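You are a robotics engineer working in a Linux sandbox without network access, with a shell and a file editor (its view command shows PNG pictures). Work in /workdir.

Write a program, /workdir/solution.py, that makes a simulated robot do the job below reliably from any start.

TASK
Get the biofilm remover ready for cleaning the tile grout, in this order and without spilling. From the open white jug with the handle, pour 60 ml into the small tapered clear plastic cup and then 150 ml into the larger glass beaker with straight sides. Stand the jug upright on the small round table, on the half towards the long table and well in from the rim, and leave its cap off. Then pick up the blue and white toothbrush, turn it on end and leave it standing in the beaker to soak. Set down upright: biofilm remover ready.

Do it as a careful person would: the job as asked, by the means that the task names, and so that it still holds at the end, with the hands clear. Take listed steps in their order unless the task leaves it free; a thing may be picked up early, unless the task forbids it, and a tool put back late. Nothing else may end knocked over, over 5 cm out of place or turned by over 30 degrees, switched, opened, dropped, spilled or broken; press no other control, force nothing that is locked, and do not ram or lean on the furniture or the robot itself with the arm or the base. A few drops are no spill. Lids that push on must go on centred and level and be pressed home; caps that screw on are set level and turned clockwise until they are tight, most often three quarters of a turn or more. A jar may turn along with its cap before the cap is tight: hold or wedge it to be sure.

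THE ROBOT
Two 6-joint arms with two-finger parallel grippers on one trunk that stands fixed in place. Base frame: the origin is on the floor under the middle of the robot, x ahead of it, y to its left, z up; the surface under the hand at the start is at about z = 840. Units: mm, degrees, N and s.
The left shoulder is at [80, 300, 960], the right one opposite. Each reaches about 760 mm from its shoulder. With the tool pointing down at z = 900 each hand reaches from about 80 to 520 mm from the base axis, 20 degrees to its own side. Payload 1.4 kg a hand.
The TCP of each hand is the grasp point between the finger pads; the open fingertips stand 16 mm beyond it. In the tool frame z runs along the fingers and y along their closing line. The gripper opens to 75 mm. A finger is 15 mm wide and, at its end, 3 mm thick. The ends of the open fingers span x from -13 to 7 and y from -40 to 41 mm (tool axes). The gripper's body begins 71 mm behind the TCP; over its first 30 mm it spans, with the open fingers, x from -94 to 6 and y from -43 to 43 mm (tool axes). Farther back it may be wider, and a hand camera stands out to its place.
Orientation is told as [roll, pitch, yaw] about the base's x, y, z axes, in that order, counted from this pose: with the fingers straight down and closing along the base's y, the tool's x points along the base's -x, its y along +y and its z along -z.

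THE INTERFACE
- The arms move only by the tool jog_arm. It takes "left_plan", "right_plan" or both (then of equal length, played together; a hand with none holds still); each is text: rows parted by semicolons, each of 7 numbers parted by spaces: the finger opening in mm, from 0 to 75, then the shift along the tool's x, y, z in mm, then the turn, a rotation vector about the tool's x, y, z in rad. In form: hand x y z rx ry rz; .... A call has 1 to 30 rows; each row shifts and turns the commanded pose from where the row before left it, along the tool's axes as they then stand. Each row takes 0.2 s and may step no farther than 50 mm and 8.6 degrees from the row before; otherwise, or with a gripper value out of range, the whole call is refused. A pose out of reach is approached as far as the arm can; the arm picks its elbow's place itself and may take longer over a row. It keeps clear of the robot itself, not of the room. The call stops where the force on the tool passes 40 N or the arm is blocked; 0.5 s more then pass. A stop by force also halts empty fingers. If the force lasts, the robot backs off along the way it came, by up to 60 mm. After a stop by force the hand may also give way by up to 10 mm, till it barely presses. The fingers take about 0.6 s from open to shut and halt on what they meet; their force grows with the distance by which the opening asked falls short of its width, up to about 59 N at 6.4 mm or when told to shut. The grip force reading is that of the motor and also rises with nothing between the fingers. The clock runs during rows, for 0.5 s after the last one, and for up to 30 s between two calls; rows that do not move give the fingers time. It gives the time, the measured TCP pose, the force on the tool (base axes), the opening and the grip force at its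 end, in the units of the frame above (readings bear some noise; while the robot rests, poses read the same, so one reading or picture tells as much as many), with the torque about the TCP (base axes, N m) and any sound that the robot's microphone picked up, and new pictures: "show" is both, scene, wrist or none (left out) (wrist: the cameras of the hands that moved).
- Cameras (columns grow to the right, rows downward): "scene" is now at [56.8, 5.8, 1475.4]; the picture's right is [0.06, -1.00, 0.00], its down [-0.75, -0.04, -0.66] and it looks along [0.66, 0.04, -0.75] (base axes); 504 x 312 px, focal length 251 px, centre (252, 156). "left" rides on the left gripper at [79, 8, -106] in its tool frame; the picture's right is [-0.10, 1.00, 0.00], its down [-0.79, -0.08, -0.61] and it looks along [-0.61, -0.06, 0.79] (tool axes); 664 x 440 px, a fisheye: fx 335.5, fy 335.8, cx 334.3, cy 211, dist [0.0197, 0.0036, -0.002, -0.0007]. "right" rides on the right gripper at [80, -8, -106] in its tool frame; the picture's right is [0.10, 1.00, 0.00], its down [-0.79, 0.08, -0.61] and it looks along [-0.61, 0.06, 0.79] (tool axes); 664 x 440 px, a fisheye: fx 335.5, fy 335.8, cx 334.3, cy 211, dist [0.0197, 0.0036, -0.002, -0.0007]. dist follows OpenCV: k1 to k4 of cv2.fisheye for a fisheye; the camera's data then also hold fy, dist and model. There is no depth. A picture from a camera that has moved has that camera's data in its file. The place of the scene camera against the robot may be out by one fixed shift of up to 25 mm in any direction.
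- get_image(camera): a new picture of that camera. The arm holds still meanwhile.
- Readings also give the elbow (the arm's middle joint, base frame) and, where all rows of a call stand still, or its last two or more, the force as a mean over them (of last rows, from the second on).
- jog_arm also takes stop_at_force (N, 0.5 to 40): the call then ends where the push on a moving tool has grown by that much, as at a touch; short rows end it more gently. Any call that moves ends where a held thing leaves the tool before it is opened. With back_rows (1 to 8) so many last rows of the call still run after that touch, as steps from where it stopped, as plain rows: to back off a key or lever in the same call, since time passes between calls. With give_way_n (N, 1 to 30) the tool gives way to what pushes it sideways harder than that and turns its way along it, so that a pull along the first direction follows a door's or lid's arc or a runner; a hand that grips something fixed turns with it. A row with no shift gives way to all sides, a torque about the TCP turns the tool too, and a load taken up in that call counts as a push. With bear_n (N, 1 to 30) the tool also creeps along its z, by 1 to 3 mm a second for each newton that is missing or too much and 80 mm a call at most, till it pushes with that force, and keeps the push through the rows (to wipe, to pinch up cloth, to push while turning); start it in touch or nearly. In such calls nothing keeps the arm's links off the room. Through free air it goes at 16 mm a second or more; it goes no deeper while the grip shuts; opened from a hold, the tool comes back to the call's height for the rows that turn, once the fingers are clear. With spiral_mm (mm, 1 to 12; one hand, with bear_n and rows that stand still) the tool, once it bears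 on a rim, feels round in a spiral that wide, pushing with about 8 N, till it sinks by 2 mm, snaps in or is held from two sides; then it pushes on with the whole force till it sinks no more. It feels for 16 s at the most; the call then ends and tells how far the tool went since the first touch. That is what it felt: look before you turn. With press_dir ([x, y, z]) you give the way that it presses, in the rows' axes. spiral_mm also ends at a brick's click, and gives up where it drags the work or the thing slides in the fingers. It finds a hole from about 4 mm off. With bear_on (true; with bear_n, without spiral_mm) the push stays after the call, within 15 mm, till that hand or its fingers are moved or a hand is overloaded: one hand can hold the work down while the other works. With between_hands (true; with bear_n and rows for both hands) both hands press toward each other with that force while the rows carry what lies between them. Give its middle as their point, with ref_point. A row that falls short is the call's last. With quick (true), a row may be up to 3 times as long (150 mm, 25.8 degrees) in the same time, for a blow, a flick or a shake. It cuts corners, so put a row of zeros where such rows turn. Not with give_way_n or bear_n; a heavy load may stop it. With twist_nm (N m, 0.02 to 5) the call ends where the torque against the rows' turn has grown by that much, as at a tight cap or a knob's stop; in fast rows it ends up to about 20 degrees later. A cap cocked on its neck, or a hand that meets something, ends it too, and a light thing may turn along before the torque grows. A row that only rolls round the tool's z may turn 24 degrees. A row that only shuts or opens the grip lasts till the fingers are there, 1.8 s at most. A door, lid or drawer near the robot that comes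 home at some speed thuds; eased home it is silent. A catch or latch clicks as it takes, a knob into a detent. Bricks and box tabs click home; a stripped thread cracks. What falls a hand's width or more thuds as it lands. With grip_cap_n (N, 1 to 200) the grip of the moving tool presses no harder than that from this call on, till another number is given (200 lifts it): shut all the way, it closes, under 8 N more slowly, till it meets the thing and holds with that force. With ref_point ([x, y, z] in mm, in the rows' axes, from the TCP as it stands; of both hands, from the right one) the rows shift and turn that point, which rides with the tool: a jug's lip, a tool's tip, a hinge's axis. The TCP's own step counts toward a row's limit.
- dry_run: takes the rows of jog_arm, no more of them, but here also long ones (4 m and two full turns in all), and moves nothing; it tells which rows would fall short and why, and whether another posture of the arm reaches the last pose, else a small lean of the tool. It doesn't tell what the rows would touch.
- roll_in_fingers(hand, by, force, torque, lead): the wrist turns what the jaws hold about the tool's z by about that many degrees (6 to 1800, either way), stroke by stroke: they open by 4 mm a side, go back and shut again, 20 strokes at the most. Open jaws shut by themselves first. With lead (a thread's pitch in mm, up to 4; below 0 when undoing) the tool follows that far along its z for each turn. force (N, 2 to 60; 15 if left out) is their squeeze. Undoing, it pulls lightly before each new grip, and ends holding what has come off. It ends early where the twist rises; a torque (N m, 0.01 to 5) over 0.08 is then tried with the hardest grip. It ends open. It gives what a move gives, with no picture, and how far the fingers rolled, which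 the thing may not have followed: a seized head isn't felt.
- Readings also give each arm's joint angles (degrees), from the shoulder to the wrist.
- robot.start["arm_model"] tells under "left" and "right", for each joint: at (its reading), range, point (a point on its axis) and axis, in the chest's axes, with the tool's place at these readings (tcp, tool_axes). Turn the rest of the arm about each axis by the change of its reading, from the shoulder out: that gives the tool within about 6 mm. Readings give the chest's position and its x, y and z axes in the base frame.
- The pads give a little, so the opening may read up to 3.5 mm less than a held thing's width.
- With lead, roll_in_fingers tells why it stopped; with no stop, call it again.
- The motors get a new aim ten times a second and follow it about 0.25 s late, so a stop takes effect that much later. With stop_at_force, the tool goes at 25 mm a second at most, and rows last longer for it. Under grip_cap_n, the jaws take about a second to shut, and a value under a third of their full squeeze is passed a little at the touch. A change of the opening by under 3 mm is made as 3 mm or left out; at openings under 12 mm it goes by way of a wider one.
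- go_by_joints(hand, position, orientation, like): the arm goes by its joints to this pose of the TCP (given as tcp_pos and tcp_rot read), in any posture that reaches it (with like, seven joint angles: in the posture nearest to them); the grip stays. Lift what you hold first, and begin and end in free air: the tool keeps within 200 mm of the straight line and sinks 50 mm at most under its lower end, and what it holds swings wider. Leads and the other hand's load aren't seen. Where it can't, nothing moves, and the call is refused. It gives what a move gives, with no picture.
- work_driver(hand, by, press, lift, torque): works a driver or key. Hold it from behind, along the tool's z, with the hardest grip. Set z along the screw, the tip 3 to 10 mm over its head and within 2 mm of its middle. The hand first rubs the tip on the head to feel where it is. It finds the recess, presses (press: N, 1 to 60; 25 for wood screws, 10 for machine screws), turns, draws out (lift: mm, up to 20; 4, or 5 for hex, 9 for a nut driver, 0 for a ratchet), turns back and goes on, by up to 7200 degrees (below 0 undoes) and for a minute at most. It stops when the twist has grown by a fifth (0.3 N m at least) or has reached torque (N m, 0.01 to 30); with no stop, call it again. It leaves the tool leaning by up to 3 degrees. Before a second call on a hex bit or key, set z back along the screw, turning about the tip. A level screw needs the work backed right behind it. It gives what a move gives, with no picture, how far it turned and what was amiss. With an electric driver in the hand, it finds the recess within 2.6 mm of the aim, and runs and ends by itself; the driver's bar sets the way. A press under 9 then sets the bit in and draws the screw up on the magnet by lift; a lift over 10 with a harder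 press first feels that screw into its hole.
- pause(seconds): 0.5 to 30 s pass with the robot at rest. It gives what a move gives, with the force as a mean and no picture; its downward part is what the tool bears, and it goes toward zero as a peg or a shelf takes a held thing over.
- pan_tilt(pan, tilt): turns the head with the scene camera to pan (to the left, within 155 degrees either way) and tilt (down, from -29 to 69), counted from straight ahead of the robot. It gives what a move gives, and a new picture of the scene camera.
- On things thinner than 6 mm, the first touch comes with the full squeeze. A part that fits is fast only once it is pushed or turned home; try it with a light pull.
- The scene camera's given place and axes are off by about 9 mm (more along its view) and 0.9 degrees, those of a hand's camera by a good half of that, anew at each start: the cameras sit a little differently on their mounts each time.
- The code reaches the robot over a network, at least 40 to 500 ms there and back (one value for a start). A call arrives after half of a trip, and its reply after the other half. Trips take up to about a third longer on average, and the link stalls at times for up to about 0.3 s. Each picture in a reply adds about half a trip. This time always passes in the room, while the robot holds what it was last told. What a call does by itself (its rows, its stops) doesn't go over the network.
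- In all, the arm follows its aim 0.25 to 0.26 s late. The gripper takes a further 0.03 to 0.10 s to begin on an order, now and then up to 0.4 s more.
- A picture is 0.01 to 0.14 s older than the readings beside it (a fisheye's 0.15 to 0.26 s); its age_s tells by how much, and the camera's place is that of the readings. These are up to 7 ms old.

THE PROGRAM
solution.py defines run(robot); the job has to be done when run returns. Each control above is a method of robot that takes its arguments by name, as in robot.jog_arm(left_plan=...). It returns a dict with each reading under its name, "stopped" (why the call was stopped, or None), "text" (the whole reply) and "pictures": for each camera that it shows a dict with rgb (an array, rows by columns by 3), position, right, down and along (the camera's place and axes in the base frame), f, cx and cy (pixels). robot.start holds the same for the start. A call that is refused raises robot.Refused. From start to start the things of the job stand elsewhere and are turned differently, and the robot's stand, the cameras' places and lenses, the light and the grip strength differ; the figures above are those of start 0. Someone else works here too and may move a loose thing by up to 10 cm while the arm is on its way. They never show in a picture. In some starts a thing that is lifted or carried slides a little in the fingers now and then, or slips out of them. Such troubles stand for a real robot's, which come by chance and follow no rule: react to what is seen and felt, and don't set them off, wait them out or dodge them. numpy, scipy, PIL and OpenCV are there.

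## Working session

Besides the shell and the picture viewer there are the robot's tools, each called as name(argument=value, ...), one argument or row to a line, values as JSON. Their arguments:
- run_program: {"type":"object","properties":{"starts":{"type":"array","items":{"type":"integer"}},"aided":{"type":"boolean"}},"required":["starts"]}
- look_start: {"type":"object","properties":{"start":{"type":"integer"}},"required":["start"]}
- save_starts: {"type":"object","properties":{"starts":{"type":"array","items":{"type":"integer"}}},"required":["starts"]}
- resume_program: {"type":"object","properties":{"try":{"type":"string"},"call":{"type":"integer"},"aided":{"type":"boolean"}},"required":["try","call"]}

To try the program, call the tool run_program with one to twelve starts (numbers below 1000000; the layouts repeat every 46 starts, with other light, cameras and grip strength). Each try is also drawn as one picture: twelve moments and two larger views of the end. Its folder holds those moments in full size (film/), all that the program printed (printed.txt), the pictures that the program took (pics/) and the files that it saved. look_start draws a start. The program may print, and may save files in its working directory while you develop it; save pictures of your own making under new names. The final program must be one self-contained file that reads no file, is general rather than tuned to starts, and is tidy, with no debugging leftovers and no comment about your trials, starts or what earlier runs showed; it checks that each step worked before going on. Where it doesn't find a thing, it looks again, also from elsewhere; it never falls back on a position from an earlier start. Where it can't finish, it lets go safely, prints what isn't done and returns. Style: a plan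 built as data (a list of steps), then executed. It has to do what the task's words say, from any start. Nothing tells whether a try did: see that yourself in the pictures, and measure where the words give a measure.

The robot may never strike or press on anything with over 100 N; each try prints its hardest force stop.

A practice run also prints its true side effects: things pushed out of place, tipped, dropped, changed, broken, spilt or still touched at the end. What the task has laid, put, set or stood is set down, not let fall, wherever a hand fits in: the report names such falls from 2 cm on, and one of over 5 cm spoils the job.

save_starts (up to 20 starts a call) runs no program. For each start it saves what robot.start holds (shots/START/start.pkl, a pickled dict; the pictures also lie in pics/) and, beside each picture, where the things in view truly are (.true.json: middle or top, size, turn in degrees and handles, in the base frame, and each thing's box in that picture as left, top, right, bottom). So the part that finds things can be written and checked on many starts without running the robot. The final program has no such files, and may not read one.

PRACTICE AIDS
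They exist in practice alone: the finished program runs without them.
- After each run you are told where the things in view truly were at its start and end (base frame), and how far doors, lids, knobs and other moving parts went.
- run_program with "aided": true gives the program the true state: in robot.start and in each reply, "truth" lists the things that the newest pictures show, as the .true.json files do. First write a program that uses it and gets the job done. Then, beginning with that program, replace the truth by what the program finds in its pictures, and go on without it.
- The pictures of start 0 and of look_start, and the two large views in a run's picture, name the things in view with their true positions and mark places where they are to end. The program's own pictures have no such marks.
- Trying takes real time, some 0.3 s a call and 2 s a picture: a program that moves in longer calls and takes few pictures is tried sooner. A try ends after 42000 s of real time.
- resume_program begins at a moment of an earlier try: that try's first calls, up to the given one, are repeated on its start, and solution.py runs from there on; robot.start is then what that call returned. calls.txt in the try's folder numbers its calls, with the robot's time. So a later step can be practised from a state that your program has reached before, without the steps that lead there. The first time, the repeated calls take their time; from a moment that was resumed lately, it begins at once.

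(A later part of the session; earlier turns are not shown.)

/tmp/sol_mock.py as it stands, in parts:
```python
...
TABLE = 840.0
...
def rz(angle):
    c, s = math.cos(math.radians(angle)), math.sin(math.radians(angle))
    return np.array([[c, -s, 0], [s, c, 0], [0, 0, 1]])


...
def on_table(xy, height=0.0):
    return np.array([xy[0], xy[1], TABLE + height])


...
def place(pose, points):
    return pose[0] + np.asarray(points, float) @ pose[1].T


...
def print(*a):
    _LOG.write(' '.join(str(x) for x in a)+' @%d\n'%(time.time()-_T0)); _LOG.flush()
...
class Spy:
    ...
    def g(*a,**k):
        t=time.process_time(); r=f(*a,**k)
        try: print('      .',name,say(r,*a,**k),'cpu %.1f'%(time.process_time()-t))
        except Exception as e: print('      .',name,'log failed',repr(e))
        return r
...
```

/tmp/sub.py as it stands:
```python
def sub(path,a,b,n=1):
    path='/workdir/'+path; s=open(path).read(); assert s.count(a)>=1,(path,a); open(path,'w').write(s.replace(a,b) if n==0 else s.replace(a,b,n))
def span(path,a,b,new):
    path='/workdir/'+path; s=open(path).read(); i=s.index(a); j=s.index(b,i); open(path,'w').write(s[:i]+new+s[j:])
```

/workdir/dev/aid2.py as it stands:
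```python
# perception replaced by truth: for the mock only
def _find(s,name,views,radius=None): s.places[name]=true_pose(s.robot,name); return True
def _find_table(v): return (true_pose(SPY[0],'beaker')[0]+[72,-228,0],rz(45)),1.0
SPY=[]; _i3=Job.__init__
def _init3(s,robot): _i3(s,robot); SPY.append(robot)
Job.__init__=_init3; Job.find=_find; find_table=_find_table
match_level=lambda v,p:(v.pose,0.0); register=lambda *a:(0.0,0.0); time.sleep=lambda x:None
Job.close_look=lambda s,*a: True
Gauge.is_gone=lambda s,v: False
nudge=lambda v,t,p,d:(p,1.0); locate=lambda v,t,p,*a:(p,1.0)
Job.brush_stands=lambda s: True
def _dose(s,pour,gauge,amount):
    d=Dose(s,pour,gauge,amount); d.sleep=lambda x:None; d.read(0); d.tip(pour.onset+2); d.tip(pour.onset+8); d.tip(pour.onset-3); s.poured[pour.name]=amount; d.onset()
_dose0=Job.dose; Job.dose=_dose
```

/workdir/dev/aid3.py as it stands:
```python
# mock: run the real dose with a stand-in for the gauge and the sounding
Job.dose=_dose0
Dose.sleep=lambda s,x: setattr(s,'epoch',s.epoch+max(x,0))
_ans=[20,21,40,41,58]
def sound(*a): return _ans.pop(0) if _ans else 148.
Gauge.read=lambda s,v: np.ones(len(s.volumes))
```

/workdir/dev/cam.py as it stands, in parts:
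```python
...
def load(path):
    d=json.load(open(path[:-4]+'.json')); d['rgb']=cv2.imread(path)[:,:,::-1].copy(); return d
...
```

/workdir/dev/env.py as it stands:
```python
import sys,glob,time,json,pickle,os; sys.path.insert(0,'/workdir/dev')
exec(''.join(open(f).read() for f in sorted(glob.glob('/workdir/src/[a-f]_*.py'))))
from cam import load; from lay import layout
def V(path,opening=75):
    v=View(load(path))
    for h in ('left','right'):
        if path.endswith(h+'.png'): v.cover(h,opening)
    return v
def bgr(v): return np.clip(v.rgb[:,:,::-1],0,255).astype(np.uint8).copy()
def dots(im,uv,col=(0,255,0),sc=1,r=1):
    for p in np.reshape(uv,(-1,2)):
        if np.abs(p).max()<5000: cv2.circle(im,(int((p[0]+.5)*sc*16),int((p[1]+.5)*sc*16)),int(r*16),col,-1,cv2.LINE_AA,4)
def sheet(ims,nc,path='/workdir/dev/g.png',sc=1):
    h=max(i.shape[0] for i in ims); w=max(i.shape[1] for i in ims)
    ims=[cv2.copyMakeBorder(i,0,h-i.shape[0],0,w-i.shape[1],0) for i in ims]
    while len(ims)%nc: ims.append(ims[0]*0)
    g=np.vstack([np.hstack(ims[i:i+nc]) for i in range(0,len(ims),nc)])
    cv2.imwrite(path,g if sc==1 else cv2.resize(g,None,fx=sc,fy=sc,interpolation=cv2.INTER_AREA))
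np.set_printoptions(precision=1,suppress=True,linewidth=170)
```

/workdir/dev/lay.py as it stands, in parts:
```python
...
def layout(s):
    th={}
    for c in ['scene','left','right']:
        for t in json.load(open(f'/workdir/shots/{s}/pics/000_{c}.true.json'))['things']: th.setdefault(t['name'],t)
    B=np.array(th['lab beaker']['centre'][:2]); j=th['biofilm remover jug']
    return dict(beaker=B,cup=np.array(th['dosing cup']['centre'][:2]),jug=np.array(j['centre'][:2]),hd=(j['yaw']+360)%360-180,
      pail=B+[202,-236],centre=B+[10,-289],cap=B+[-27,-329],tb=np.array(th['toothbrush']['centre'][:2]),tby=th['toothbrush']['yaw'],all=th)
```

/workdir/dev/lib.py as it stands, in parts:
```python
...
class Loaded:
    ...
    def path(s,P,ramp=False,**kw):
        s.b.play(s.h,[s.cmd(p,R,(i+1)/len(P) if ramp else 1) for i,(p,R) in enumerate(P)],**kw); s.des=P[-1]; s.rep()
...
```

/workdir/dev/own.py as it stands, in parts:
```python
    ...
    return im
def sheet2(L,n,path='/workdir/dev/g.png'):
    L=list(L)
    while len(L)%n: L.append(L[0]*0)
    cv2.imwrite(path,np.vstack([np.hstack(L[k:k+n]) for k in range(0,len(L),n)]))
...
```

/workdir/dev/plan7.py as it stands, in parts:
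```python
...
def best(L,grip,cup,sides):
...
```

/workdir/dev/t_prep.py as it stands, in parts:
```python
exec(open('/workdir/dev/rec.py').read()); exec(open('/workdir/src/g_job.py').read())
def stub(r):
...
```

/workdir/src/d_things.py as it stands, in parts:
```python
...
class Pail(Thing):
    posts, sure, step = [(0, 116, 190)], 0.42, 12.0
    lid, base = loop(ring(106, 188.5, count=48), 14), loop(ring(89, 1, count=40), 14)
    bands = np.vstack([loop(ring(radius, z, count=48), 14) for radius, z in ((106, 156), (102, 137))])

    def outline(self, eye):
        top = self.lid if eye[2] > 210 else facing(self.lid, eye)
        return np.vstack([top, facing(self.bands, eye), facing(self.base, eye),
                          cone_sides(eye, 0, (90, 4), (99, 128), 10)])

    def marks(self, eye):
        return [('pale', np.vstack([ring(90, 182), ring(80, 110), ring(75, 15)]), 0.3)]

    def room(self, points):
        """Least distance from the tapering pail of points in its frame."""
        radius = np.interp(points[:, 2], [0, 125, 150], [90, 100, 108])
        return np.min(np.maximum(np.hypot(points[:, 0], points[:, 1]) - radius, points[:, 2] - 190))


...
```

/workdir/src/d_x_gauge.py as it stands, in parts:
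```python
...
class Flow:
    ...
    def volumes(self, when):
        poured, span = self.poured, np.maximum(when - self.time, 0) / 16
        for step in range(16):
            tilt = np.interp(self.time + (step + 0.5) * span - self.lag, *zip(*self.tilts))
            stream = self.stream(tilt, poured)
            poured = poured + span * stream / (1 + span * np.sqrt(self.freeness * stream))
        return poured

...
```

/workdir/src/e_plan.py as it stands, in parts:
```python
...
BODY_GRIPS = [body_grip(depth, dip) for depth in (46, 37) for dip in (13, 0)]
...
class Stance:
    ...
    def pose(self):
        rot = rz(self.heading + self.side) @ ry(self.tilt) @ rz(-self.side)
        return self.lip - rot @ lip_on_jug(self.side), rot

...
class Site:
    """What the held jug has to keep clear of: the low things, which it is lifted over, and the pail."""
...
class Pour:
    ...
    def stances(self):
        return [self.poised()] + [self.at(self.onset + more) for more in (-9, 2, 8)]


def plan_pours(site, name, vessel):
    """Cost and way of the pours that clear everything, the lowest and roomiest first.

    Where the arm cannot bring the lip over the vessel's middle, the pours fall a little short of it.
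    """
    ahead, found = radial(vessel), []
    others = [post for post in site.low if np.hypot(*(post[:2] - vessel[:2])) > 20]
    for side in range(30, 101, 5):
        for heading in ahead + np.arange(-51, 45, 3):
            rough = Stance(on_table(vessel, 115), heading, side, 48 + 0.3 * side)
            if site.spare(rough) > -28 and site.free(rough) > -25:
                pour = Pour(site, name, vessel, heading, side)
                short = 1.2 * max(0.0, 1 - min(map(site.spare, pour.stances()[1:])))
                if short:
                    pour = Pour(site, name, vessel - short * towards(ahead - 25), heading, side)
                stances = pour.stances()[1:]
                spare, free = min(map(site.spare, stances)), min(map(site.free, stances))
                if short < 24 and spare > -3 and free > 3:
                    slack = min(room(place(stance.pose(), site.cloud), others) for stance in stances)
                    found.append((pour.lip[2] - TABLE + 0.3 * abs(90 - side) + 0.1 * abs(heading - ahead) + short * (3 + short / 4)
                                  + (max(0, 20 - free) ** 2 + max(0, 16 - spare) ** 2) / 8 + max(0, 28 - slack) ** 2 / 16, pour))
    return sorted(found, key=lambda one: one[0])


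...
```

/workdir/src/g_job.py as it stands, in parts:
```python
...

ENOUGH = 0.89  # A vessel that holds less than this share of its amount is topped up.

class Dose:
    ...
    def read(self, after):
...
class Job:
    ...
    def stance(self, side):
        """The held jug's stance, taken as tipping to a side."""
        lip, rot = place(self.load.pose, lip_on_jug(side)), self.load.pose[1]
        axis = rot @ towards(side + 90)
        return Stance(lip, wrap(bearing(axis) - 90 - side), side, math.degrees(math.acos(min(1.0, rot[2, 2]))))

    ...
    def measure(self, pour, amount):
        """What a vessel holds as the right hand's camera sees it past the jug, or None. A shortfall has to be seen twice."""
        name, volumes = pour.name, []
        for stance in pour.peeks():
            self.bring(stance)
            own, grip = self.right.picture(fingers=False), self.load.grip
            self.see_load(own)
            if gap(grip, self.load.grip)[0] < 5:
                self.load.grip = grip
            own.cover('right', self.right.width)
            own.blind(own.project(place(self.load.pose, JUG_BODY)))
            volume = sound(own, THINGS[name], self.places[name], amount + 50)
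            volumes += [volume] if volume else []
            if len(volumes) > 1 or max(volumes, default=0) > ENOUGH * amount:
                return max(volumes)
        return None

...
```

```bash
cd /workdir; python3 - <<'EOF'
import pickle,glob,os
n=0
for d in sorted(glob.glob('/workdir/runs/03[0-2]_*')+glob.glob('/workdir/runs/02[4-9]_*')):
    p=d+'/rec.pkl'
    if not os.path.exists(p): continue
    R=pickle.load(open(p,'rb')); out=[]; n+=1
    for r in R:
        for t in r.get('truth') or []:
            if t['name']=='pail handle' and abs(t['now'])>1: out.append((r['n'],round(t['now'],1),r['stack'][-5:]))
    if out: print(d[-12:],len(out),out[:2])
print(n)
EOF
python3 - <<'EOF'
import cv2,numpy as np,glob
L=[]
for d,ns in (('336',(61,65,94,99,101,103,107,109,111)),('342',(41,44,77,80,90,93,96,98,100))):
    for n in ns[:6] if 0 else ns: 
        im=cv2.imread(glob.glob(f'/workdir/runs/034_start{d}/pics/{n:03d}_*.png')[0]); im=cv2.resize(im,None,fx=.5,fy=.5,interpolation=cv2.INTER_AREA); cv2.putText(im,f'{d} {n}',(3,16),0,.55,(0,255,255),2); L.append(im)
cv2.imwrite('/workdir/dev/g2.png',np.vstack([np.hstack(L[k:k+3]) for k in range(0,18,3)]))
L=[cv2.imread(p) for d in('336','342') for p in sorted(glob.glob(f'/workdir/runs/034_start{d}/film/*.png'))[2:8]]
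print(L[0].shape)
L=[cv2.resize(i[20:260,130:430],None,fx=1.6,fy=1.6,interpolation=cv2.INTER_CUBIC) for i in L]
cv2.imwrite('/workdir/dev/g.png',np.vstack([np.hstack(L[k:k+4]) for k in range(0,12,4)]))
EOF
```

```text
/025_start12 4 [(61, 3.5, ['_br2', 'bring', '_move2', 'move', 'jump']), (62, 4.0, ['put_down', 'straighten', 'carry', 'see_load', 'picture'])]
s/025_start2 8 [(92, 3.0, ['_br2', 'bring', '_move2', 'move', 'jump']), (93, 2.3, ['attempt', 'pour', 'g', 'sight_lip', 'picture'])]
/026_start19 29 [(53, 3.4, ['tip', 'bring', '_move2', 'move', 'jump']), (54, 3.4, ['pour', 'dose', 'g', 'read', 'picture'])]
/026_start26 29 [(71, 19.1, ['sight_lip', 'bring', '_move2', 'move', 'jump']), (72, 17.0, ['pour', '<genexpr>', 'g', 'sight_lip', 'picture'])]
s/026_start5 25 [(37, 2.6, ['sight_lip', 'bring', '_move2', 'move', 'jump']), (38, 3.0, ['pour', '<genexpr>', 'g', 'sight_lip', 'picture'])]
s/027_start1 13 [(81, 5.1, ['tip', 'bring', '_move2', 'move', 'jump']), (82, 5.1, ['pour', 'dose', 'g', 'read', 'picture'])]
/027_start16 32 [(72, 10.7, ['tip', 'bring', '_move2', 'move', 'jump']), (73, 10.9, ['pour', 'dose', 'g', 'read', 'picture'])]
/027_start34 20 [(57, 4.9, ['aim_lip', 'bring', '_move2', 'move', 'jump']), (58, 4.4, ['_att2', 'attempt', 'pour', 'aim_lip', 'picture'])]
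/027_start44 8 [(97, 6.0, ['aim_lip', 'bring', '_move2', 'move', 'jump']), (98, 2.5, ['_att2', 'attempt', 'pour', 'aim_lip', 'picture'])]
s/027_start6 38 [(39, 5.0, ['aim_lip', 'bring', '_move2', 'move', 'jump']), (40, 4.3, ['_att2', 'attempt', 'pour', 'aim_lip', 'picture'])]
/028_start29 15 [(42, 16.9, ['_br2', 'bring', '_move2', 'move', 'jump']), (43, 16.9, ['_att2', 'attempt', 'pour', 'aim_lip', 'picture'])]
/030_start88 2 [(121, 2.7, ['_br2', 'bring', '_move2', 'move', 'jump']), (122, 2.7, ['aim_lip', 'carry', 'g', 'see_load', 'picture'])]
/031_start55 9 [(75, 22.0, ['_move2', 'move', '<genexpr>', 'turn_joints', 'jump']), (76, 22.1, ['_att2', 'attempt', 'pour', 'aim_lip', 'picture'])]
/031_start79 5 [(54, 1.1, ['_move2', 'move', '<genexpr>', 'turn_joints', 'jump']), (55, 1.2, ['_att2', 'attempt', 'pour', 'aim_lip', 'picture'])]
032_start101 9 [(78, 2.4, ['_move2', 'move', '<genexpr>', 'turn_joints', 'jump']), (79, 2.3, ['pour', 'dose', 'g', 'read', 'picture'])]
032_start122 16 [(67, 4.6, ['_move2', 'move', '<genexpr>', 'turn_joints', 'jump']), (68, 4.6, ['pour', 'dose', 'g', 'read', 'picture'])]
032_start125 19 [(54, 1.2, ['_move2', 'move', '<genexpr>', 'turn_joints', 'jump']), (66, 1.7, ['_move2', 'move', '<genexpr>', 'turn_joints', 'jump'])]
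032_start135 5 [(57, 1.2, ['_move2', 'move', '<genexpr>', 'turn_joints', 'jump']), (58, 1.2, ['pour', 'dose', 'g', 'read', 'picture'])]
/032_start94 13 [(67, 10.4, ['_move2', 'move', '<genexpr>', 'turn_joints', 'jump']), (68, 6.7, ['_att2', 'attempt', 'pour', 'aim_lip', 'picture'])]
/032_start95 6 [(153, 2.4, ['_move2', 'move', '<genexpr>', 'turn_joints', 'jump']), (154, 2.5, ['pour', 'dose', 'g', 'read', 'picture'])]
85
(400, 640, 3)
```

View /workdir/dev/g.png

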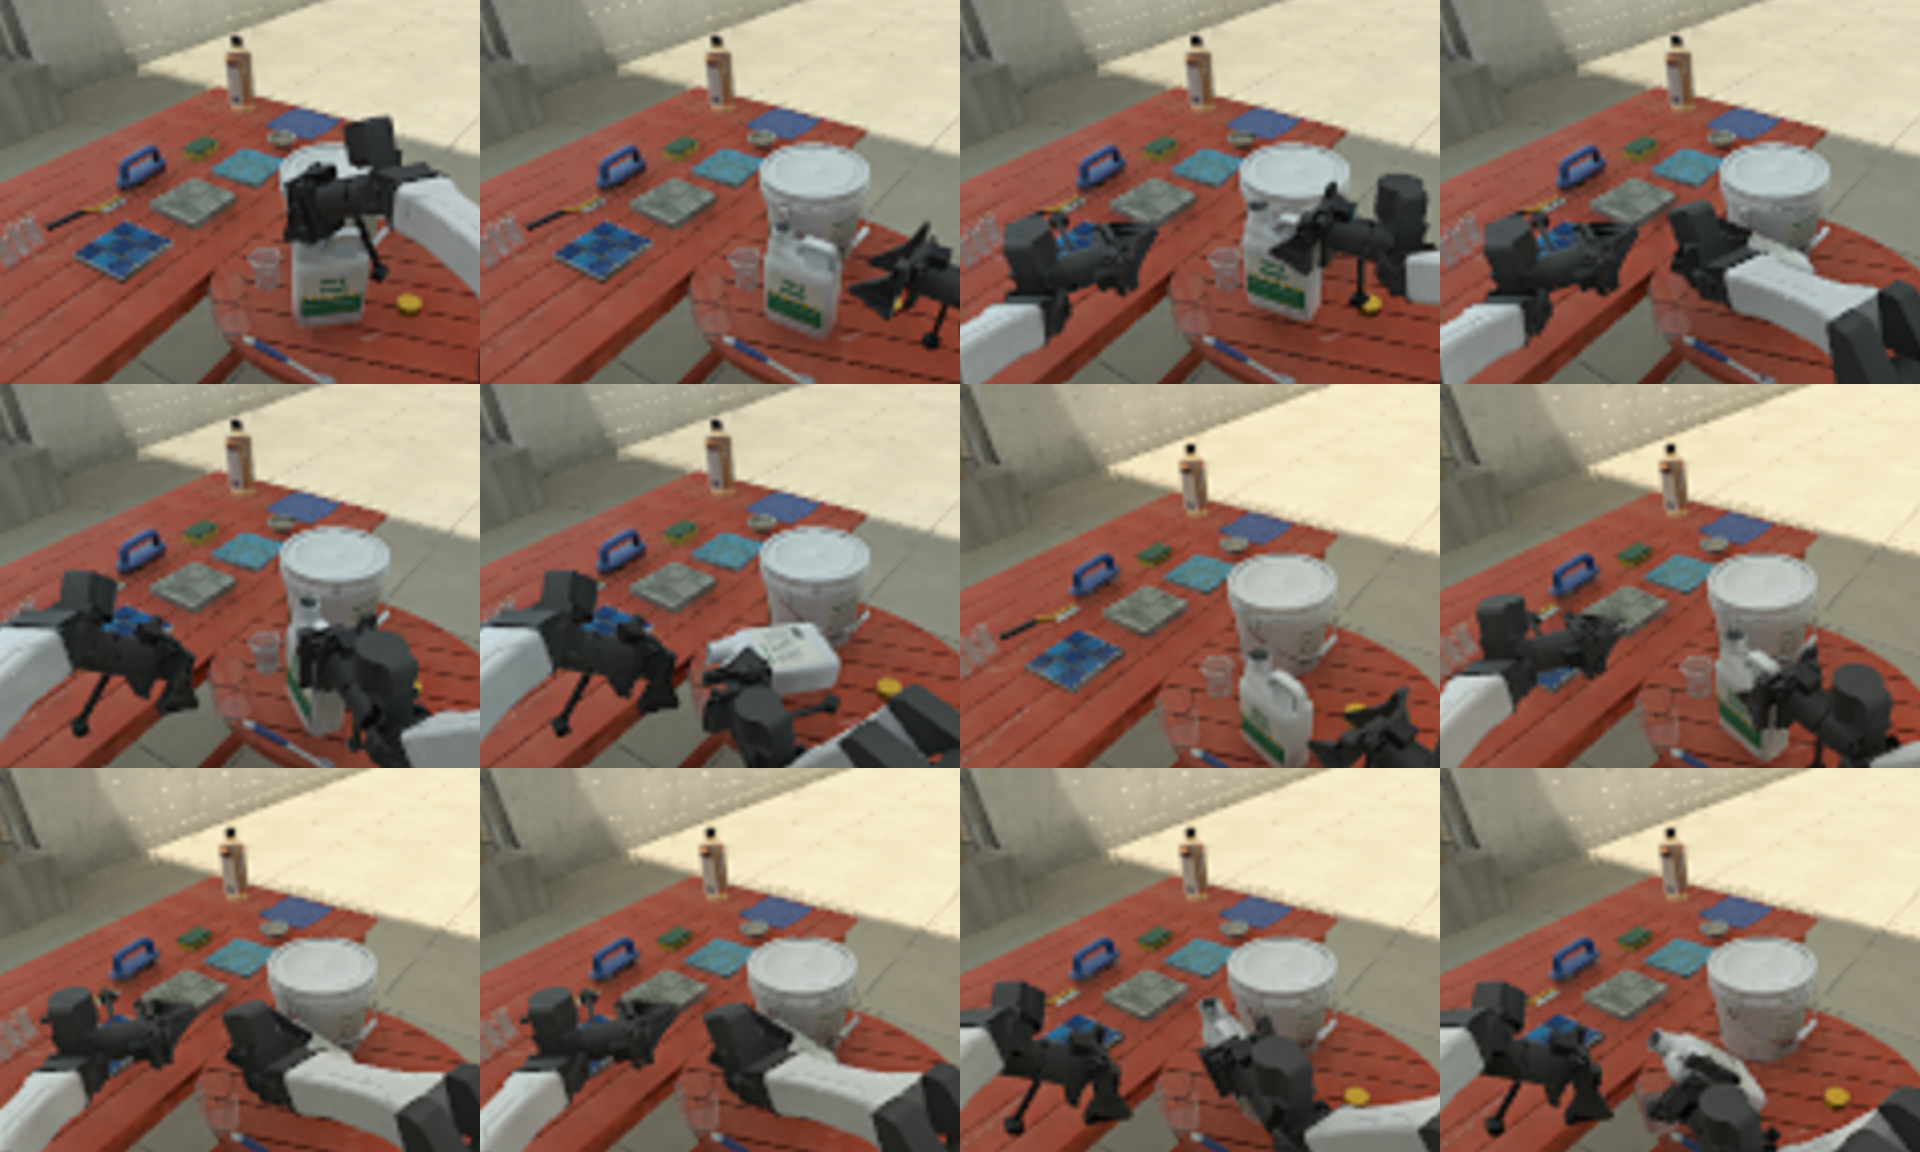

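```bash
cd /workdir; cat > /tmp/e4.py <<'EOF'
exec(open('/tmp/sub.py').read())
p='src/g_job.py'
sub(p,"ENOUGH = 0.89","ENOUGH = 0.91")
sub(p,"or None. A shortfall has to be seen twice.\"\"\"","or None.\n\n        A shortfall counts in full only where it is seen twice.\n        \"\"\"")
sub(p,"""                return max(volumes)
        return None""","""                return max(volumes)
        return 0.7 * volumes[0] + 0.3 * self.poured[name] if volumes else None""")
EOF
python3 /tmp/e4.py; cat dev/lay.py; grep -n "^BODY_GRIPS" -A3 src/*.py; sed -n '/^class Arm/,/def picture/p' src/f_arm.py; cat dev/wbase.py | head -30
```

```text
import json,numpy as np
def layout(s):
    th={}
    for c in ['scene','left','right']:
        for t in json.load(open(f'/workdir/shots/{s}/pics/000_{c}.true.json'))['things']: th.setdefault(t['name'],t)
    B=np.array(th['lab beaker']['centre'][:2]); j=th['biofilm remover jug']
    return dict(beaker=B,cup=np.array(th['dosing cup']['centre'][:2]),jug=np.array(j['centre'][:2]),hd=(j['yaw']+360)%360-180,
      pail=B+[202,-236],centre=B+[10,-289],cap=B+[-27,-329],tb=np.array(th['toothbrush']['centre'][:2]),tby=th['toothbrush']['yaw'],all=th)
src/e_plan.py:85:BODY_GRIPS = [body_grip(depth, dip) for depth in (46, 37) for dip in (13, 0)]
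src/e_plan.py-86-
src/e_plan.py-87-
src/e_plan.py-88-def neck_grip(azimuth, dip):
class Arm:
    """One arm. `read` is the tool's pose as the motors tell it, `pose` the same corrected by the cameras."""

    def __init__(self, robot, hand):
        self.robot, self.hand = robot, hand
        self.note(robot.start)
        self.command, self.opening = self.read, WIDE_OPEN
        self.offset, self.twist = np.zeros(3), np.eye(3)
        self.mount = compose(invert(self.read), View(robot.start['pictures'][hand]).pose)

    def note(self, reply):
        self.read = np.array(reply[self.hand + '_tcp_pos'], float), from_angles(*reply[self.hand + '_tcp_rot'])
        self.width, self.squeeze = reply[self.hand + '_width'], reply[self.hand + '_finger_force']
        self.time = reply['time_s']
        return reply

    @property
    def pose(self):
        return self.as_true(self.read)

    def as_true(self, pose):
        return pose[0] + self.offset, pose[1] @ self.twist

    def as_read(self, pose):
        return pose[0] - self.offset, pose[1] @ self.twist.T

    def cloud(self):
        return arm_cloud(self.hand, self.pose)

    def picture(self, rest=0.4, fingers=True):
exec(open('/workdir/dev/t_prep.py').read().split("if __name__")[0])
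def setup(c):
    j=stub(c['r']); site=j.site(); pour=Pour(site,'cup',c['spot'],c['heading'],c['side']); way=[Stance(**s) for s in c['way']]
    poses=[compose(s.pose(),site.grip) for s in pour.stances()+pour.peeks()+way]
    busy=np.vstack([j.right_cloud(p) for p in poses+[j.right.pose]]); ordered=np.vstack([arm_cloud('right',j.load.order(p)) for p in poses])
    pouring=np.vstack([j.right_cloud(p) for p in poses[1:4]])
    return j,pour,poses,busy,ordered,pouring
CASES=pickle.load(open('/tmp/wc1.pkl','rb'))+pickle.load(open('/tmp/wc2.pkl','rb'))
def quality(eye,foot,others,table):
    az=bearing(eye-foot)
    marks=foot+np.array([[-math.sqrt(23**2-y*y),y,z] for y in(-18,-9,0,9,18) for z in(20,32,44)])@rz(az).T
    t=np.linspace(.1,1,28)[:,None]; front=within(eye+(marks-eye)[:,None]*t,[(x,y,r+4,h+4) for x,y,r,h in others]).any(1).mean()
    g=marks+(marks-eye)*((marks[:,2:]-TABLE)/(eye[2]-marks[:,2:]))
    back=(within(marks[:,None]+(g-marks)[:,None]*t,others).any(1)|(inside(table,g)<0)).mean()
    return front,back
```

```bash
cd /workdir; cat > dev/t_wire.py <<'EOF'
exec(open('/workdir/dev/env.py').read())
class A:
    def as_read(s,p): return p
a=np.radians(np.linspace(-90,90,40)); WIRE=np.c_[112*np.cos(a),113*np.sin(a),140-79*np.cos(a)]@rz(225).T
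def wire(site,st): return cKDTree(place(st.pose(),site.cloud)-site.pail).query(WIRE)[0].min()
for s in map(int,sys.argv[1:]):
    l=layout(s); P={n:(on_table([*l[n],0]),np.eye(3)) for n in('cup','beaker','pail','cap')}; P['brush']=(on_table([*l['tb'],0]),rz(l['tby']))
    site=Site(P,A(),BODY_GRIPS[0]); F=plan_pours(site,'cup',P['cup'][0]); out=[]
    W=[min(wire(site,st) for st in p.stances()) for c,p in F]
    for k in (0,1):
        i=int(np.argmin([c+k*max(0,22-w)**2/8 for (c,p),w in zip(F,W)])); c,p=F[i]
        out.append('side %d hd %.0f z %.0f short %.0f spare %.0f free %.0f wire %.0f cost %.0f'%(p.side,p.heading,p.lip[2]-TABLE,np.linalg.norm(p.spot-P['cup'][0]),min(map(site.spare,p.stances()[1:])),min(map(site.free,p.stances()[1:])),W[i],c))
    print(s,' || '.join(out),flush=True)
EOF
(python3 dev/t_wire.py 14 20 28 25 2 6 9 19 26 > /tmp/w1.txt &); time python3 dev/t_wire.py 30 33 34 39 44 12 16 1 5 29 > /tmp/w2.txt; cat /tmp/w1.txt /tmp/w2.txt; grep -n "^JUG_CLOUD" -A4 src/*.py
```

```text
14 side 65 hd 5 z 102 short 0 spare 8 free 17 wire 4 cost 123 || side 80 hd -16 z 127 short 0 spare 8 free 24 wire 19 cost 155
20 side 65 hd 2 z 102 short 0 spare 8 free 15 wire 2 cost 126 || side 85 hd -22 z 137 short 0 spare 18 free 18 wire 17 cost 156
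28 side 90 hd -18 z 94 short 0 spare 53 free 22 wire 10 cost 103 || side 80 hd -15 z 94 short 0 spare 45 free 28 wire 17 cost 109
25 side 90 hd -3 z 94 short 0 spare 69 free 39 wire 26 cost 97 || side 90 hd -3 z 94 short 0 spare 69 free 39 wire 26 cost 97
2 side 70 hd 4 z 109 short 9 spare 0 free 5 wire 4 cost 237 || side 90 hd -23 z 151 short 10 spare 0 free 19 wire 14 cost 251
6 side 90 hd -20 z 151 short 5 spare 1 free 7 wire 4 cost 239 || side 90 hd -20 z 151 short 5 spare 1 free 7 wire 4 cost 239
30 side 90 hd -18 z 160 short 14 spare 0 free 11 wire 8 cost 304 || side 90 hd -18 z 160 short 14 spare 0 free 11 wire 8 cost 304
33 side 90 hd -23 z 151 short 7 spare 0 free 7 wire 3 cost 257 || side 90 hd -23 z 151 short 7 spare 0 free 7 wire 3 cost 257
34 side 85 hd -11 z 146 short 18 spare 1 free 9 wire 9 cost 340 || side 90 hd -17 z 160 short 18 spare -0 free 14 wire 12 cost 341
39 side 90 hd -24 z 151 short 4 spare 1 free 4 wire 2 cost 245 || side 95 hd -30 z 160 short 8 spare 1 free 9 wire 8 cost 266
44 side 85 hd -11 z 146 short 0 spare 3 free 8 wire 8 cost 205 || side 90 hd -17 z 160 short 0 spare 2 free 12 wire 11 cost 206
12 side 90 hd -18 z 94 short 0 spare 53 free 25 wire 13 cost 102 || side 85 hd -15 z 94 short 0 spare 51 free 27 wire 15 cost 102
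16 side 75 hd 10 z 94 short 0 spare 97 free 18 wire 5 cost 99 || side 75 hd 4 z 94 short 0 spare 89 free 32 wire 18 cost 105
1 side 80 hd 8 z 94 short 0 spare 89 free 22 wire 8 cost 99 || side 75 hd 8 z 94 short 0 spare 82 free 35 wire 21 cost 102
5 side 70 hd 13 z 96 short 0 spare 81 free 16 wire 1 cost 110 || side 65 hd 7 z 102 short 0 spare 41 free 39 wire 25 cost 115
29 side 75 hd 11 z 94 short 0 spare 44 free 19 wire 5 cost 99 || side 75 hd 5 z 94 short 0 spare 32 free 35 wire 20 cost 106
src/b_geo.py:38:JUG_CLOUD = np.vstack([JUG_BODY] + [block((-32, 32), (y, y), (0, 135)) for y in (-32, 32)]
src/b_geo.py-39-                      + [ring(r, z, NECK[0]) for r, z in ((23, 160), (NECK_RADIUS, 175), (NECK_RADIUS, 196))]
src/b_geo.py-40-                      + [block((-60, 12), (-8, 8), (150, 190))])
src/b_geo.py-41-JUG_MASS_CENTRE = np.array([0.0, 0.0, 55.0])
src/b_geo.py-42-JUG_FOOT = JUG_CLOUD[JUG_CLOUD[:, 2] == 0]Traceback (most recent call last):
  File "/workdir/dev/t_wire.py", line 11, in <module>
    i=int(np.argmin([c+k*max(0,22-w)**2/8 for (c,p),w in zip(F,W)])); c,p=F[i]
          ~~~~~~~~~^^^^^^^^^^^^^^^^^^^^^^^^^^^^^^^^^^^^^^^^^^^^^^^^
    return _wrapfunc(a, 'argmin', axis=axis, out=out, **kwds)
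    return _wrapit(obj, method, *args, **kwds)
    result = getattr(arr, method)(*args, **kwds)
ValueError: attempt to get argmin of an empty sequence

real	0m9.766s
user	0m9.461s
sys	0m0.124s
```

```bash
cd /workdir; cp src/e_plan.py bak/e_plan_17a.py; cat > /tmp/e5.py <<'EOF'
exec(open('/tmp/sub.py').read())
p='src/e_plan.py'
sub(p,"""    others = [post for post in site.low if np.hypot(*(post[:2] - vessel[:2])) > 20]
    for side""","""    others = [post for post in site.low if np.hypot(*(post[:2] - vessel[:2])) > 20]
    handle = [(*site.pail[:2], *Pail.handle)]
    for side""")
sub(p,"""                    slack = min(room(place(stance.pose(), site.cloud), others) for stance in stances)
""","""                    cloud = np.vstack([place(stance.pose(), site.cloud) for stance in stances])
                    cramped = (max(0, 20 - free) ** 2 / 8 + max(0, 16 - spare) ** 2 / 8
                               + max(0, 28 - room(cloud, others)) ** 2 / 16 + max(0, 22 - room(cloud, handle)) ** 2 / 20)
""")
sub(p,"""0.1 * abs(heading - ahead) + short * (3 + short / 4)
                                  + (max(0, 20 - free) ** 2 + max(0, 16 - spare) ** 2) / 8 + max(0, 28 - slack) ** 2 / 16, pour))""","""0.1 * abs(heading - ahead)
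                                  + short * (3 + short / 4) + cramped, pour))""")
sub('src/d_things.py',"""    posts, sure, step = [(0, 116, 190)], 0.42, 12.0
""","""    posts, sure, step = [(0, 116, 190)], 0.42, 12.0
    handle = (113, 140)  # Radius and height within which its wire handle hangs.
""")
EOF
python3 /tmp/e5.py
cat > dev/t_wire2.py <<'EOF'
exec(open('/workdir/dev/t_wire.py').read().split("for s in map")[0])
for s in map(int,sys.argv[1:]):
    l=layout(s); P={n:(on_table([*l[n],0]),np.eye(3)) for n in('cup','beaker','pail','cap')}; P['brush']=(on_table([*l['tb'],0]),rz(l['tby'])); out=[]
    for h in ((0,0),(113,140)):
        Pail.handle=h; best=[]
        for gi,g in enumerate(BODY_GRIPS):
            site=Site(P,A(),g); F=plan_pours(site,'cup',P['cup'][0])
            if F: best.append((F[0][0]-1.2*g[0][0]+.3*g[0][2],gi,site,F[0][1]))
        c,gi,site,p=min(best,key=lambda b:b[0])
        out.append('g%d side %d hd %.0f z %.0f short %.0f spare %.0f free %.0f wire %.0f'%(gi,p.side,p.heading,p.lip[2]-TABLE,np.linalg.norm(p.spot-P['cup'][0]),min(map(site.spare,p.stances()[1:])),min(map(site.free,p.stances()[1:])),min(wire(site,st) for st in p.stances())))
    print(s,out[0],'||',out[1] if out[1]!=out[0] else '=',flush=True)
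EOF
(python3 dev/t_wire2.py $(seq 0 2 45) > /tmp/w1.txt &); time python3 dev/t_wire2.py $(seq 1 2 45) > /tmp/w2.txt; sleep 8; sort -n /tmp/w1.txt /tmp/w2.txt
```

```text
0 g1 side 65 hd 15 z 102 short 0 spare 79 free 22 wire 8 || g0 side 60 hd 15 z 108 short 0 spare 20 free 35 wire 20
1 g0 side 80 hd 8 z 94 short 0 spare 89 free 22 wire 8 || g1 side 90 hd -7 z 94 short 0 spare 56 free 38 wire 25
2 g1 side 65 hd 4 z 102 short 0 spare 11 free 9 wire 4 || g3 side 70 hd -5 z 112 short 0 spare 9 free 18 wire 5
3 g0 side 90 hd 3 z 94 short 0 spare 69 free 19 wire 6 || g0 side 90 hd -3 z 94 short 0 spare 69 free 36 wire 23
4 g0 side 90 hd -16 z 94 short 0 spare 69 free 26 wire 14 || g0 side 90 hd -22 z 94 short 0 spare 53 free 33 wire 21
5 g1 side 85 hd -2 z 94 short 0 spare 78 free 19 wire 5 || g1 side 75 hd 1 z 94 short 0 spare 93 free 33 wire 19
6 g3 side 70 hd -2 z 112 short 0 spare 13 free 11 wire 3 || g1 side 75 hd -8 z 123 short 0 spare 10 free 12 wire 3
7 g0 side 90 hd -6 z 94 short 0 spare 66 free 30 wire 18 || =
8 g1 side 65 hd -4 z 113 short 0 spare 10 free 7 wire 4 || g1 side 90 hd -34 z 161 short 0 spare 12 free 15 wire 11
9 g1 side 75 hd 0 z 118 short 10 spare 1 free 4 wire 4 || g3 side 75 hd -3 z 119 short 13 spare 1 free 16 wire 3
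10 g0 side 90 hd 18 z 94 short 0 spare 47 free 25 wire 13 || g0 side 90 hd 15 z 94 short 0 spare 48 free 34 wire 22
11 g0 side 85 hd -6 z 94 short 0 spare 41 free 19 wire 8 || g1 side 75 hd -3 z 94 short 0 spare 47 free 27 wire 15
12 g0 side 90 hd -18 z 94 short 0 spare 53 free 25 wire 13 || g0 side 85 hd -15 z 94 short 0 spare 51 free 27 wire 15
13 g1 side 60 hd 14 z 108 short 0 spare 27 free 20 wire 8 || g1 side 60 hd 11 z 108 short 0 spare 22 free 28 wire 16
14 g1 side 65 hd 2 z 102 short 0 spare 38 free 23 wire 9 || g1 side 65 hd -1 z 102 short 0 spare 31 free 28 wire 15
15 g0 side 65 hd 9 z 102 short 0 spare 21 free 21 wire 7 || g1 side 65 hd 3 z 102 short 0 spare 43 free 34 wire 20
16 g0 side 75 hd 10 z 94 short 0 spare 97 free 18 wire 5 || g1 side 85 hd -5 z 94 short 0 spare 66 free 32 wire 18
17 g0 side 80 hd -1 z 94 short 0 spare 73 free 19 wire 6 || g1 side 80 hd -7 z 94 short 0 spare 84 free 30 wire 17
18 g0 side 80 hd -12 z 94 short 0 spare 52 free 20 wire 10 || g0 side 90 hd -21 z 94 short 0 spare 45 free 18 wire 10
19 g1 side 70 hd -6 z 98 short 0 spare 10 free 12 wire 1 || =
20 g1 side 65 hd -1 z 102 short 0 spare 41 free 20 wire 7 || g1 side 65 hd -4 z 102 short 0 spare 31 free 23 wire 12
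21 g0 side 85 hd -0 z 94 short 0 spare 82 free 19 wire 6 || g0 side 75 hd 3 z 94 short 0 spare 75 free 32 wire 19
22 g0 side 85 hd -8 z 94 short 0 spare 81 free 20 wire 10 || g1 side 75 hd -5 z 94 short 0 spare 100 free 27 wire 15
23 g1 side 65 hd 11 z 102 short 0 spare 66 free 19 wire 5 || g1 side 60 hd 8 z 108 short 0 spare 38 free 37 wire 23
24 g0 side 75 hd 6 z 94 short 0 spare 82 free 20 wire 6 || g1 side 75 hd -0 z 94 short 0 spare 93 free 31 wire 17
25 g0 side 90 hd -3 z 94 short 0 spare 69 free 39 wire 26 || =
26 g1 side 70 hd 1 z 123 short 0 spare 6 free 14 wire 3 || g1 side 85 hd -17 z 152 short 0 spare 8 free 18 wire 17
27 g1 side 65 hd 5 z 102 short 0 spare 8 free 9 wire 1 || g1 side 70 hd -1 z 103 short 0 spare 10 free 12 wire 2
28 g0 side 90 hd -18 z 94 short 0 spare 53 free 22 wire 10 || g0 side 75 hd -9 z 94 short 0 spare 55 free 25 wire 13
29 g0 side 75 hd 11 z 94 short 0 spare 44 free 19 wire 5 || g1 side 85 hd -4 z 94 short 0 spare 72 free 34 wire 20
30 g3 side 70 hd 0 z 121 short 0 spare 5 free 8 wire 2 || g3 side 90 hd -24 z 162 short 0 spare 6 free 16 wire 13
31 g0 side 90 hd -14 z 94 short 0 spare 50 free 77 wire 65 || =
32 g1 side 65 hd -1 z 102 short 0 spare 25 free 19 wire 6 || g1 side 65 hd -4 z 102 short 0 spare 17 free 23 wire 11
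33 g1 side 65 hd 1 z 102 short 0 spare 7 free 6 wire 3 || g1 side 90 hd -29 z 157 short 0 spare 6 free 13 wire 9
34 g3 side 75 hd -5 z 133 short 0 spare 2 free 9 wire 3 || g3 side 85 hd -17 z 152 short 0 spare 4 free 12 wire 11
35 g1 side 90 hd -6 z 94 short 0 spare 67 free 20 wire 8 || g1 side 80 hd -3 z 94 short 0 spare 76 free 35 wire 21
36 g1 side 70 hd 4 z 123 short 0 spare 13 free 15 wire 5 || g1 side 75 hd -5 z 131 short 0 spare 8 free 26 wire 16
37 g1 side 75 hd 1 z 94 short 0 spare 54 free 17 wire 3 || g1 side 65 hd 4 z 102 short 0 spare 23 free 28 wire 14
38 g0 side 90 hd 3 z 94 short 0 spare 50 free 21 wire 8 || g0 side 90 hd -3 z 94 short 0 spare 53 free 38 wire 25
39 g1 side 65 hd 0 z 102 short 0 spare 10 free 6 wire 3 || g3 side 65 hd -3 z 103 short 0 spare 3 free 13 wire 2
40 g0 side 90 hd -4 z 94 short 0 spare 69 free 23 wire 10 || g0 side 85 hd -4 z 94 short 0 spare 59 free 33 wire 20
41 g0 side 90 hd 10 z 94 short 0 spare 68 free 22 wire 9 || g0 side 90 hd 4 z 94 short 0 spare 69 free 37 wire 25
42 g1 side 65 hd -1 z 102 short 0 spare 19 free 16 wire 3 || g1 side 65 hd -4 z 102 short 0 spare 10 free 20 wire 8
43 g0 side 90 hd 4 z 94 short 0 spare 63 free 21 wire 8 || g0 side 90 hd -2 z 94 short 0 spare 66 free 37 wire 24
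44 g1 side 60 hd 13 z 109 short 0 spare 8 free 16 wire 8 || g1 side 75 hd -5 z 131 short 0 spare 14 free 24 wire 14
45 g0 side 90 hd -6 z 94 short 0 spare 70 free 20 wire 11 || g0 side 80 hd -12 z 94 short 0 spare 36 free 43 wire 31
real	2m54.625s
user	2m52.794s
sys	0m0.138s
```

```bash
cd /workdir; cat > /tmp/e6.py <<'EOF'
exec(open('/tmp/sub.py').read())
sub('src/e_plan.py',"max(0, 22 - room(cloud, handle)) ** 2 / 20)","0.6 * np.clip(22 - room(cloud, handle), 0, 16))")
EOF
python3 /tmp/e6.py; (python3 dev/t_wire2.py 8 26 30 33 34 44 9 > /tmp/w1.txt &); python3 dev/t_wire2.py 1 5 16 14 20 23 29 > /tmp/w2.txt; sleep 3; sort -n /tmp/w1.txt /tmp/w2.txt
dev/mk.sh 3000 aid2.py aid3.py log1.py
(timeout 200 python3 dev/mock2.py 33 23 | sed -E 's/\|.*h[0-9]+//' > /tmp/m1.txt 2>&1 &) ; timeout 200 python3 dev/mock2.py 9 16 | sed -E 's/\|.*h[0-9]+//' > /tmp/m2.txt 2>&1; sleep 12; cat /tmp/m1.txt /tmp/m2.txt; grep -h "WATCH\|PLAN\|TROUBLE\|MEASURE" /tmp/mock{33,23,9,16}/log.txt | cut -c1-120
cat src/[a-z]_*.py > solution.py; cp solution.py bak/clean_ctx17b.py; awk 'length>130' solution.py | wc -l
```

```text
1 g0 side 80 hd 8 z 94 short 0 spare 89 free 22 wire 8 || g1 side 90 hd -7 z 94 short 0 spare 56 free 38 wire 25
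5 g1 side 85 hd -2 z 94 short 0 spare 78 free 19 wire 5 || g1 side 75 hd 1 z 94 short 0 spare 93 free 33 wire 19
8 g1 side 65 hd -4 z 113 short 0 spare 10 free 7 wire 4 || =
9 g1 side 75 hd 0 z 118 short 10 spare 1 free 4 wire 4 || =
14 g1 side 65 hd 2 z 102 short 0 spare 38 free 23 wire 9 || g1 side 65 hd -1 z 102 short 0 spare 31 free 28 wire 15
16 g0 side 75 hd 10 z 94 short 0 spare 97 free 18 wire 5 || g1 side 80 hd -2 z 94 short 0 spare 87 free 35 wire 21
20 g1 side 65 hd -1 z 102 short 0 spare 41 free 20 wire 7 || g1 side 65 hd -4 z 102 short 0 spare 31 free 23 wire 12
23 g1 side 65 hd 11 z 102 short 0 spare 66 free 19 wire 5 || g1 side 60 hd 8 z 108 short 0 spare 38 free 37 wire 23
26 g1 side 70 hd 1 z 123 short 0 spare 6 free 14 wire 3 || =
29 g0 side 75 hd 11 z 94 short 0 spare 44 free 19 wire 5 || g1 side 80 hd -1 z 94 short 0 spare 66 free 38 wire 24
30 g3 side 70 hd 0 z 121 short 0 spare 5 free 8 wire 2 || =
33 g1 side 65 hd 1 z 102 short 0 spare 7 free 6 wire 3 || =
34 g3 side 75 hd -5 z 133 short 0 spare 2 free 9 wire 3 || =
44 g1 side 60 hd 13 z 109 short 0 spare 8 free 16 wire 8 || =
33   OK Biof
23   OK Biof
9   OK Biof
16   OK Biof
      . watch ## WATCH cup az 85 dist 212 high 188 cpu 2.0 @16
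      . prepare ## PLAN cup side 65 heading 1 lip z 102 onset 67.2 grip [-17.5  -0.  122. ] cpu 2.8 @16
      . measure ## MEASURE cup 21 cpu 0.0 @16
      . measure ## MEASURE cup 41 cpu 0.0 @16
      . measure ## MEASURE cup 58 cpu 0.0 @16
      . watch ## WATCH beaker az 105 dist 212 high 110 cpu 1.2 @19
      . prepare ## PLAN beaker side 90 heading 13 lip z 121 onset 78.4 grip [-17.5  -0.  122. ] cpu 2.8 @19
      . measure ## MEASURE beaker 148.0 cpu 0.0 @20
      . watch ## WATCH beaker az 170 dist 312 high 212 cpu 0.7 @30
      . watch ## WATCH beaker az 170 dist 312 high 212 cpu 0.7 @38
      . watch ## WATCH beaker az 125 dist 300 high 212 cpu 0.7 @39
      . watch ## WATCH cup az 75 dist 224 high 135 cpu 1.6 @10
      . prepare ## PLAN cup side 60 heading 8 lip z 108 onset 65.3 grip [-17.5   0.  122. ] cpu 2.4 @10
      . measure ## MEASURE cup 21 cpu 0.0 @11
      . measure ## MEASURE cup 41 cpu 0.0 @11
      . measure ## MEASURE cup 58 cpu 0.0 @11
      . watch ## WATCH beaker az 105 dist 212 high 110 cpu 1.4 @14
      . prepare ## PLAN beaker side 90 heading 13 lip z 121 onset 78.4 grip [-17.5   0.  122. ] cpu 3.1 @14
      . measure ## MEASURE beaker 148.0 cpu 0.0 @14
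      . watch ## WATCH beaker az -175 dist 300 high 135 cpu 1.0 @26
      . watch ## WATCH beaker az -175 dist 300 high 135 cpu 1.0 @37
      . watch ## WATCH beaker az 120 dist 300 high 212 cpu 1.0 @38
      . watch ## WATCH cup az 90 dist 224 high 160 cpu 1.1 @7
      . prepare ## PLAN cup side 75 heading 0 lip z 118 onset 71.0 grip [-17.5  -0.  122. ] cpu 1.4 @7
      . measure ## MEASURE cup 21 cpu 0.0 @8
      . measure ## MEASURE cup 41 cpu 0.0 @8
      . measure ## MEASURE cup 58 cpu 0.0 @8
      . watch ## WATCH beaker az 115 dist 212 high 110 cpu 1.0 @10
      . prepare ## PLAN beaker side 90 heading 14 lip z 121 onset 78.4 grip [-17.5  -0.  122. ] cpu 2.2 @10
      . measure ## MEASURE beaker 148.0 cpu 0.0 @10
      . watch ## WATCH beaker az 170 dist 324 high 188 cpu 0.7 @19
      . watch ## WATCH beaker az 170 dist 324 high 188 cpu 0.7 @39
      . watch ## WATCH beaker az 125 dist 300 high 188 cpu 0.6 @39
      . watch ## WATCH cup az 80 dist 248 high 188 cpu 1.4 @14
      . prepare ## PLAN cup side 80 heading -2 lip z 94 onset 72.9 grip [-17.5   0.  122. ] cpu 2.5 @14
      . measure ## MEASURE cup 21 cpu 0.0 @15
      . measure ## MEASURE cup 41 cpu 0.0 @15
      . measure ## MEASURE cup 58 cpu 0.0 @15
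      . watch ## WATCH beaker az 110 dist 224 high 135 cpu 1.2 @18
      . prepare ## PLAN beaker side 90 heading -5 lip z 121 onset 78.4 grip [-17.5  -0.  122. ] cpu 2.9 @18
      . measure ## MEASURE beaker 148.0 cpu 0.0 @18
      . watch ## WATCH beaker az -175 dist 300 high 135 cpu 0.8 @29
      . watch ## WATCH beaker az -175 dist 300 high 135 cpu 0.7 @38
      . watch ## WATCH beaker az 145 dist 300 high 212 cpu 0.7 @39
2
```

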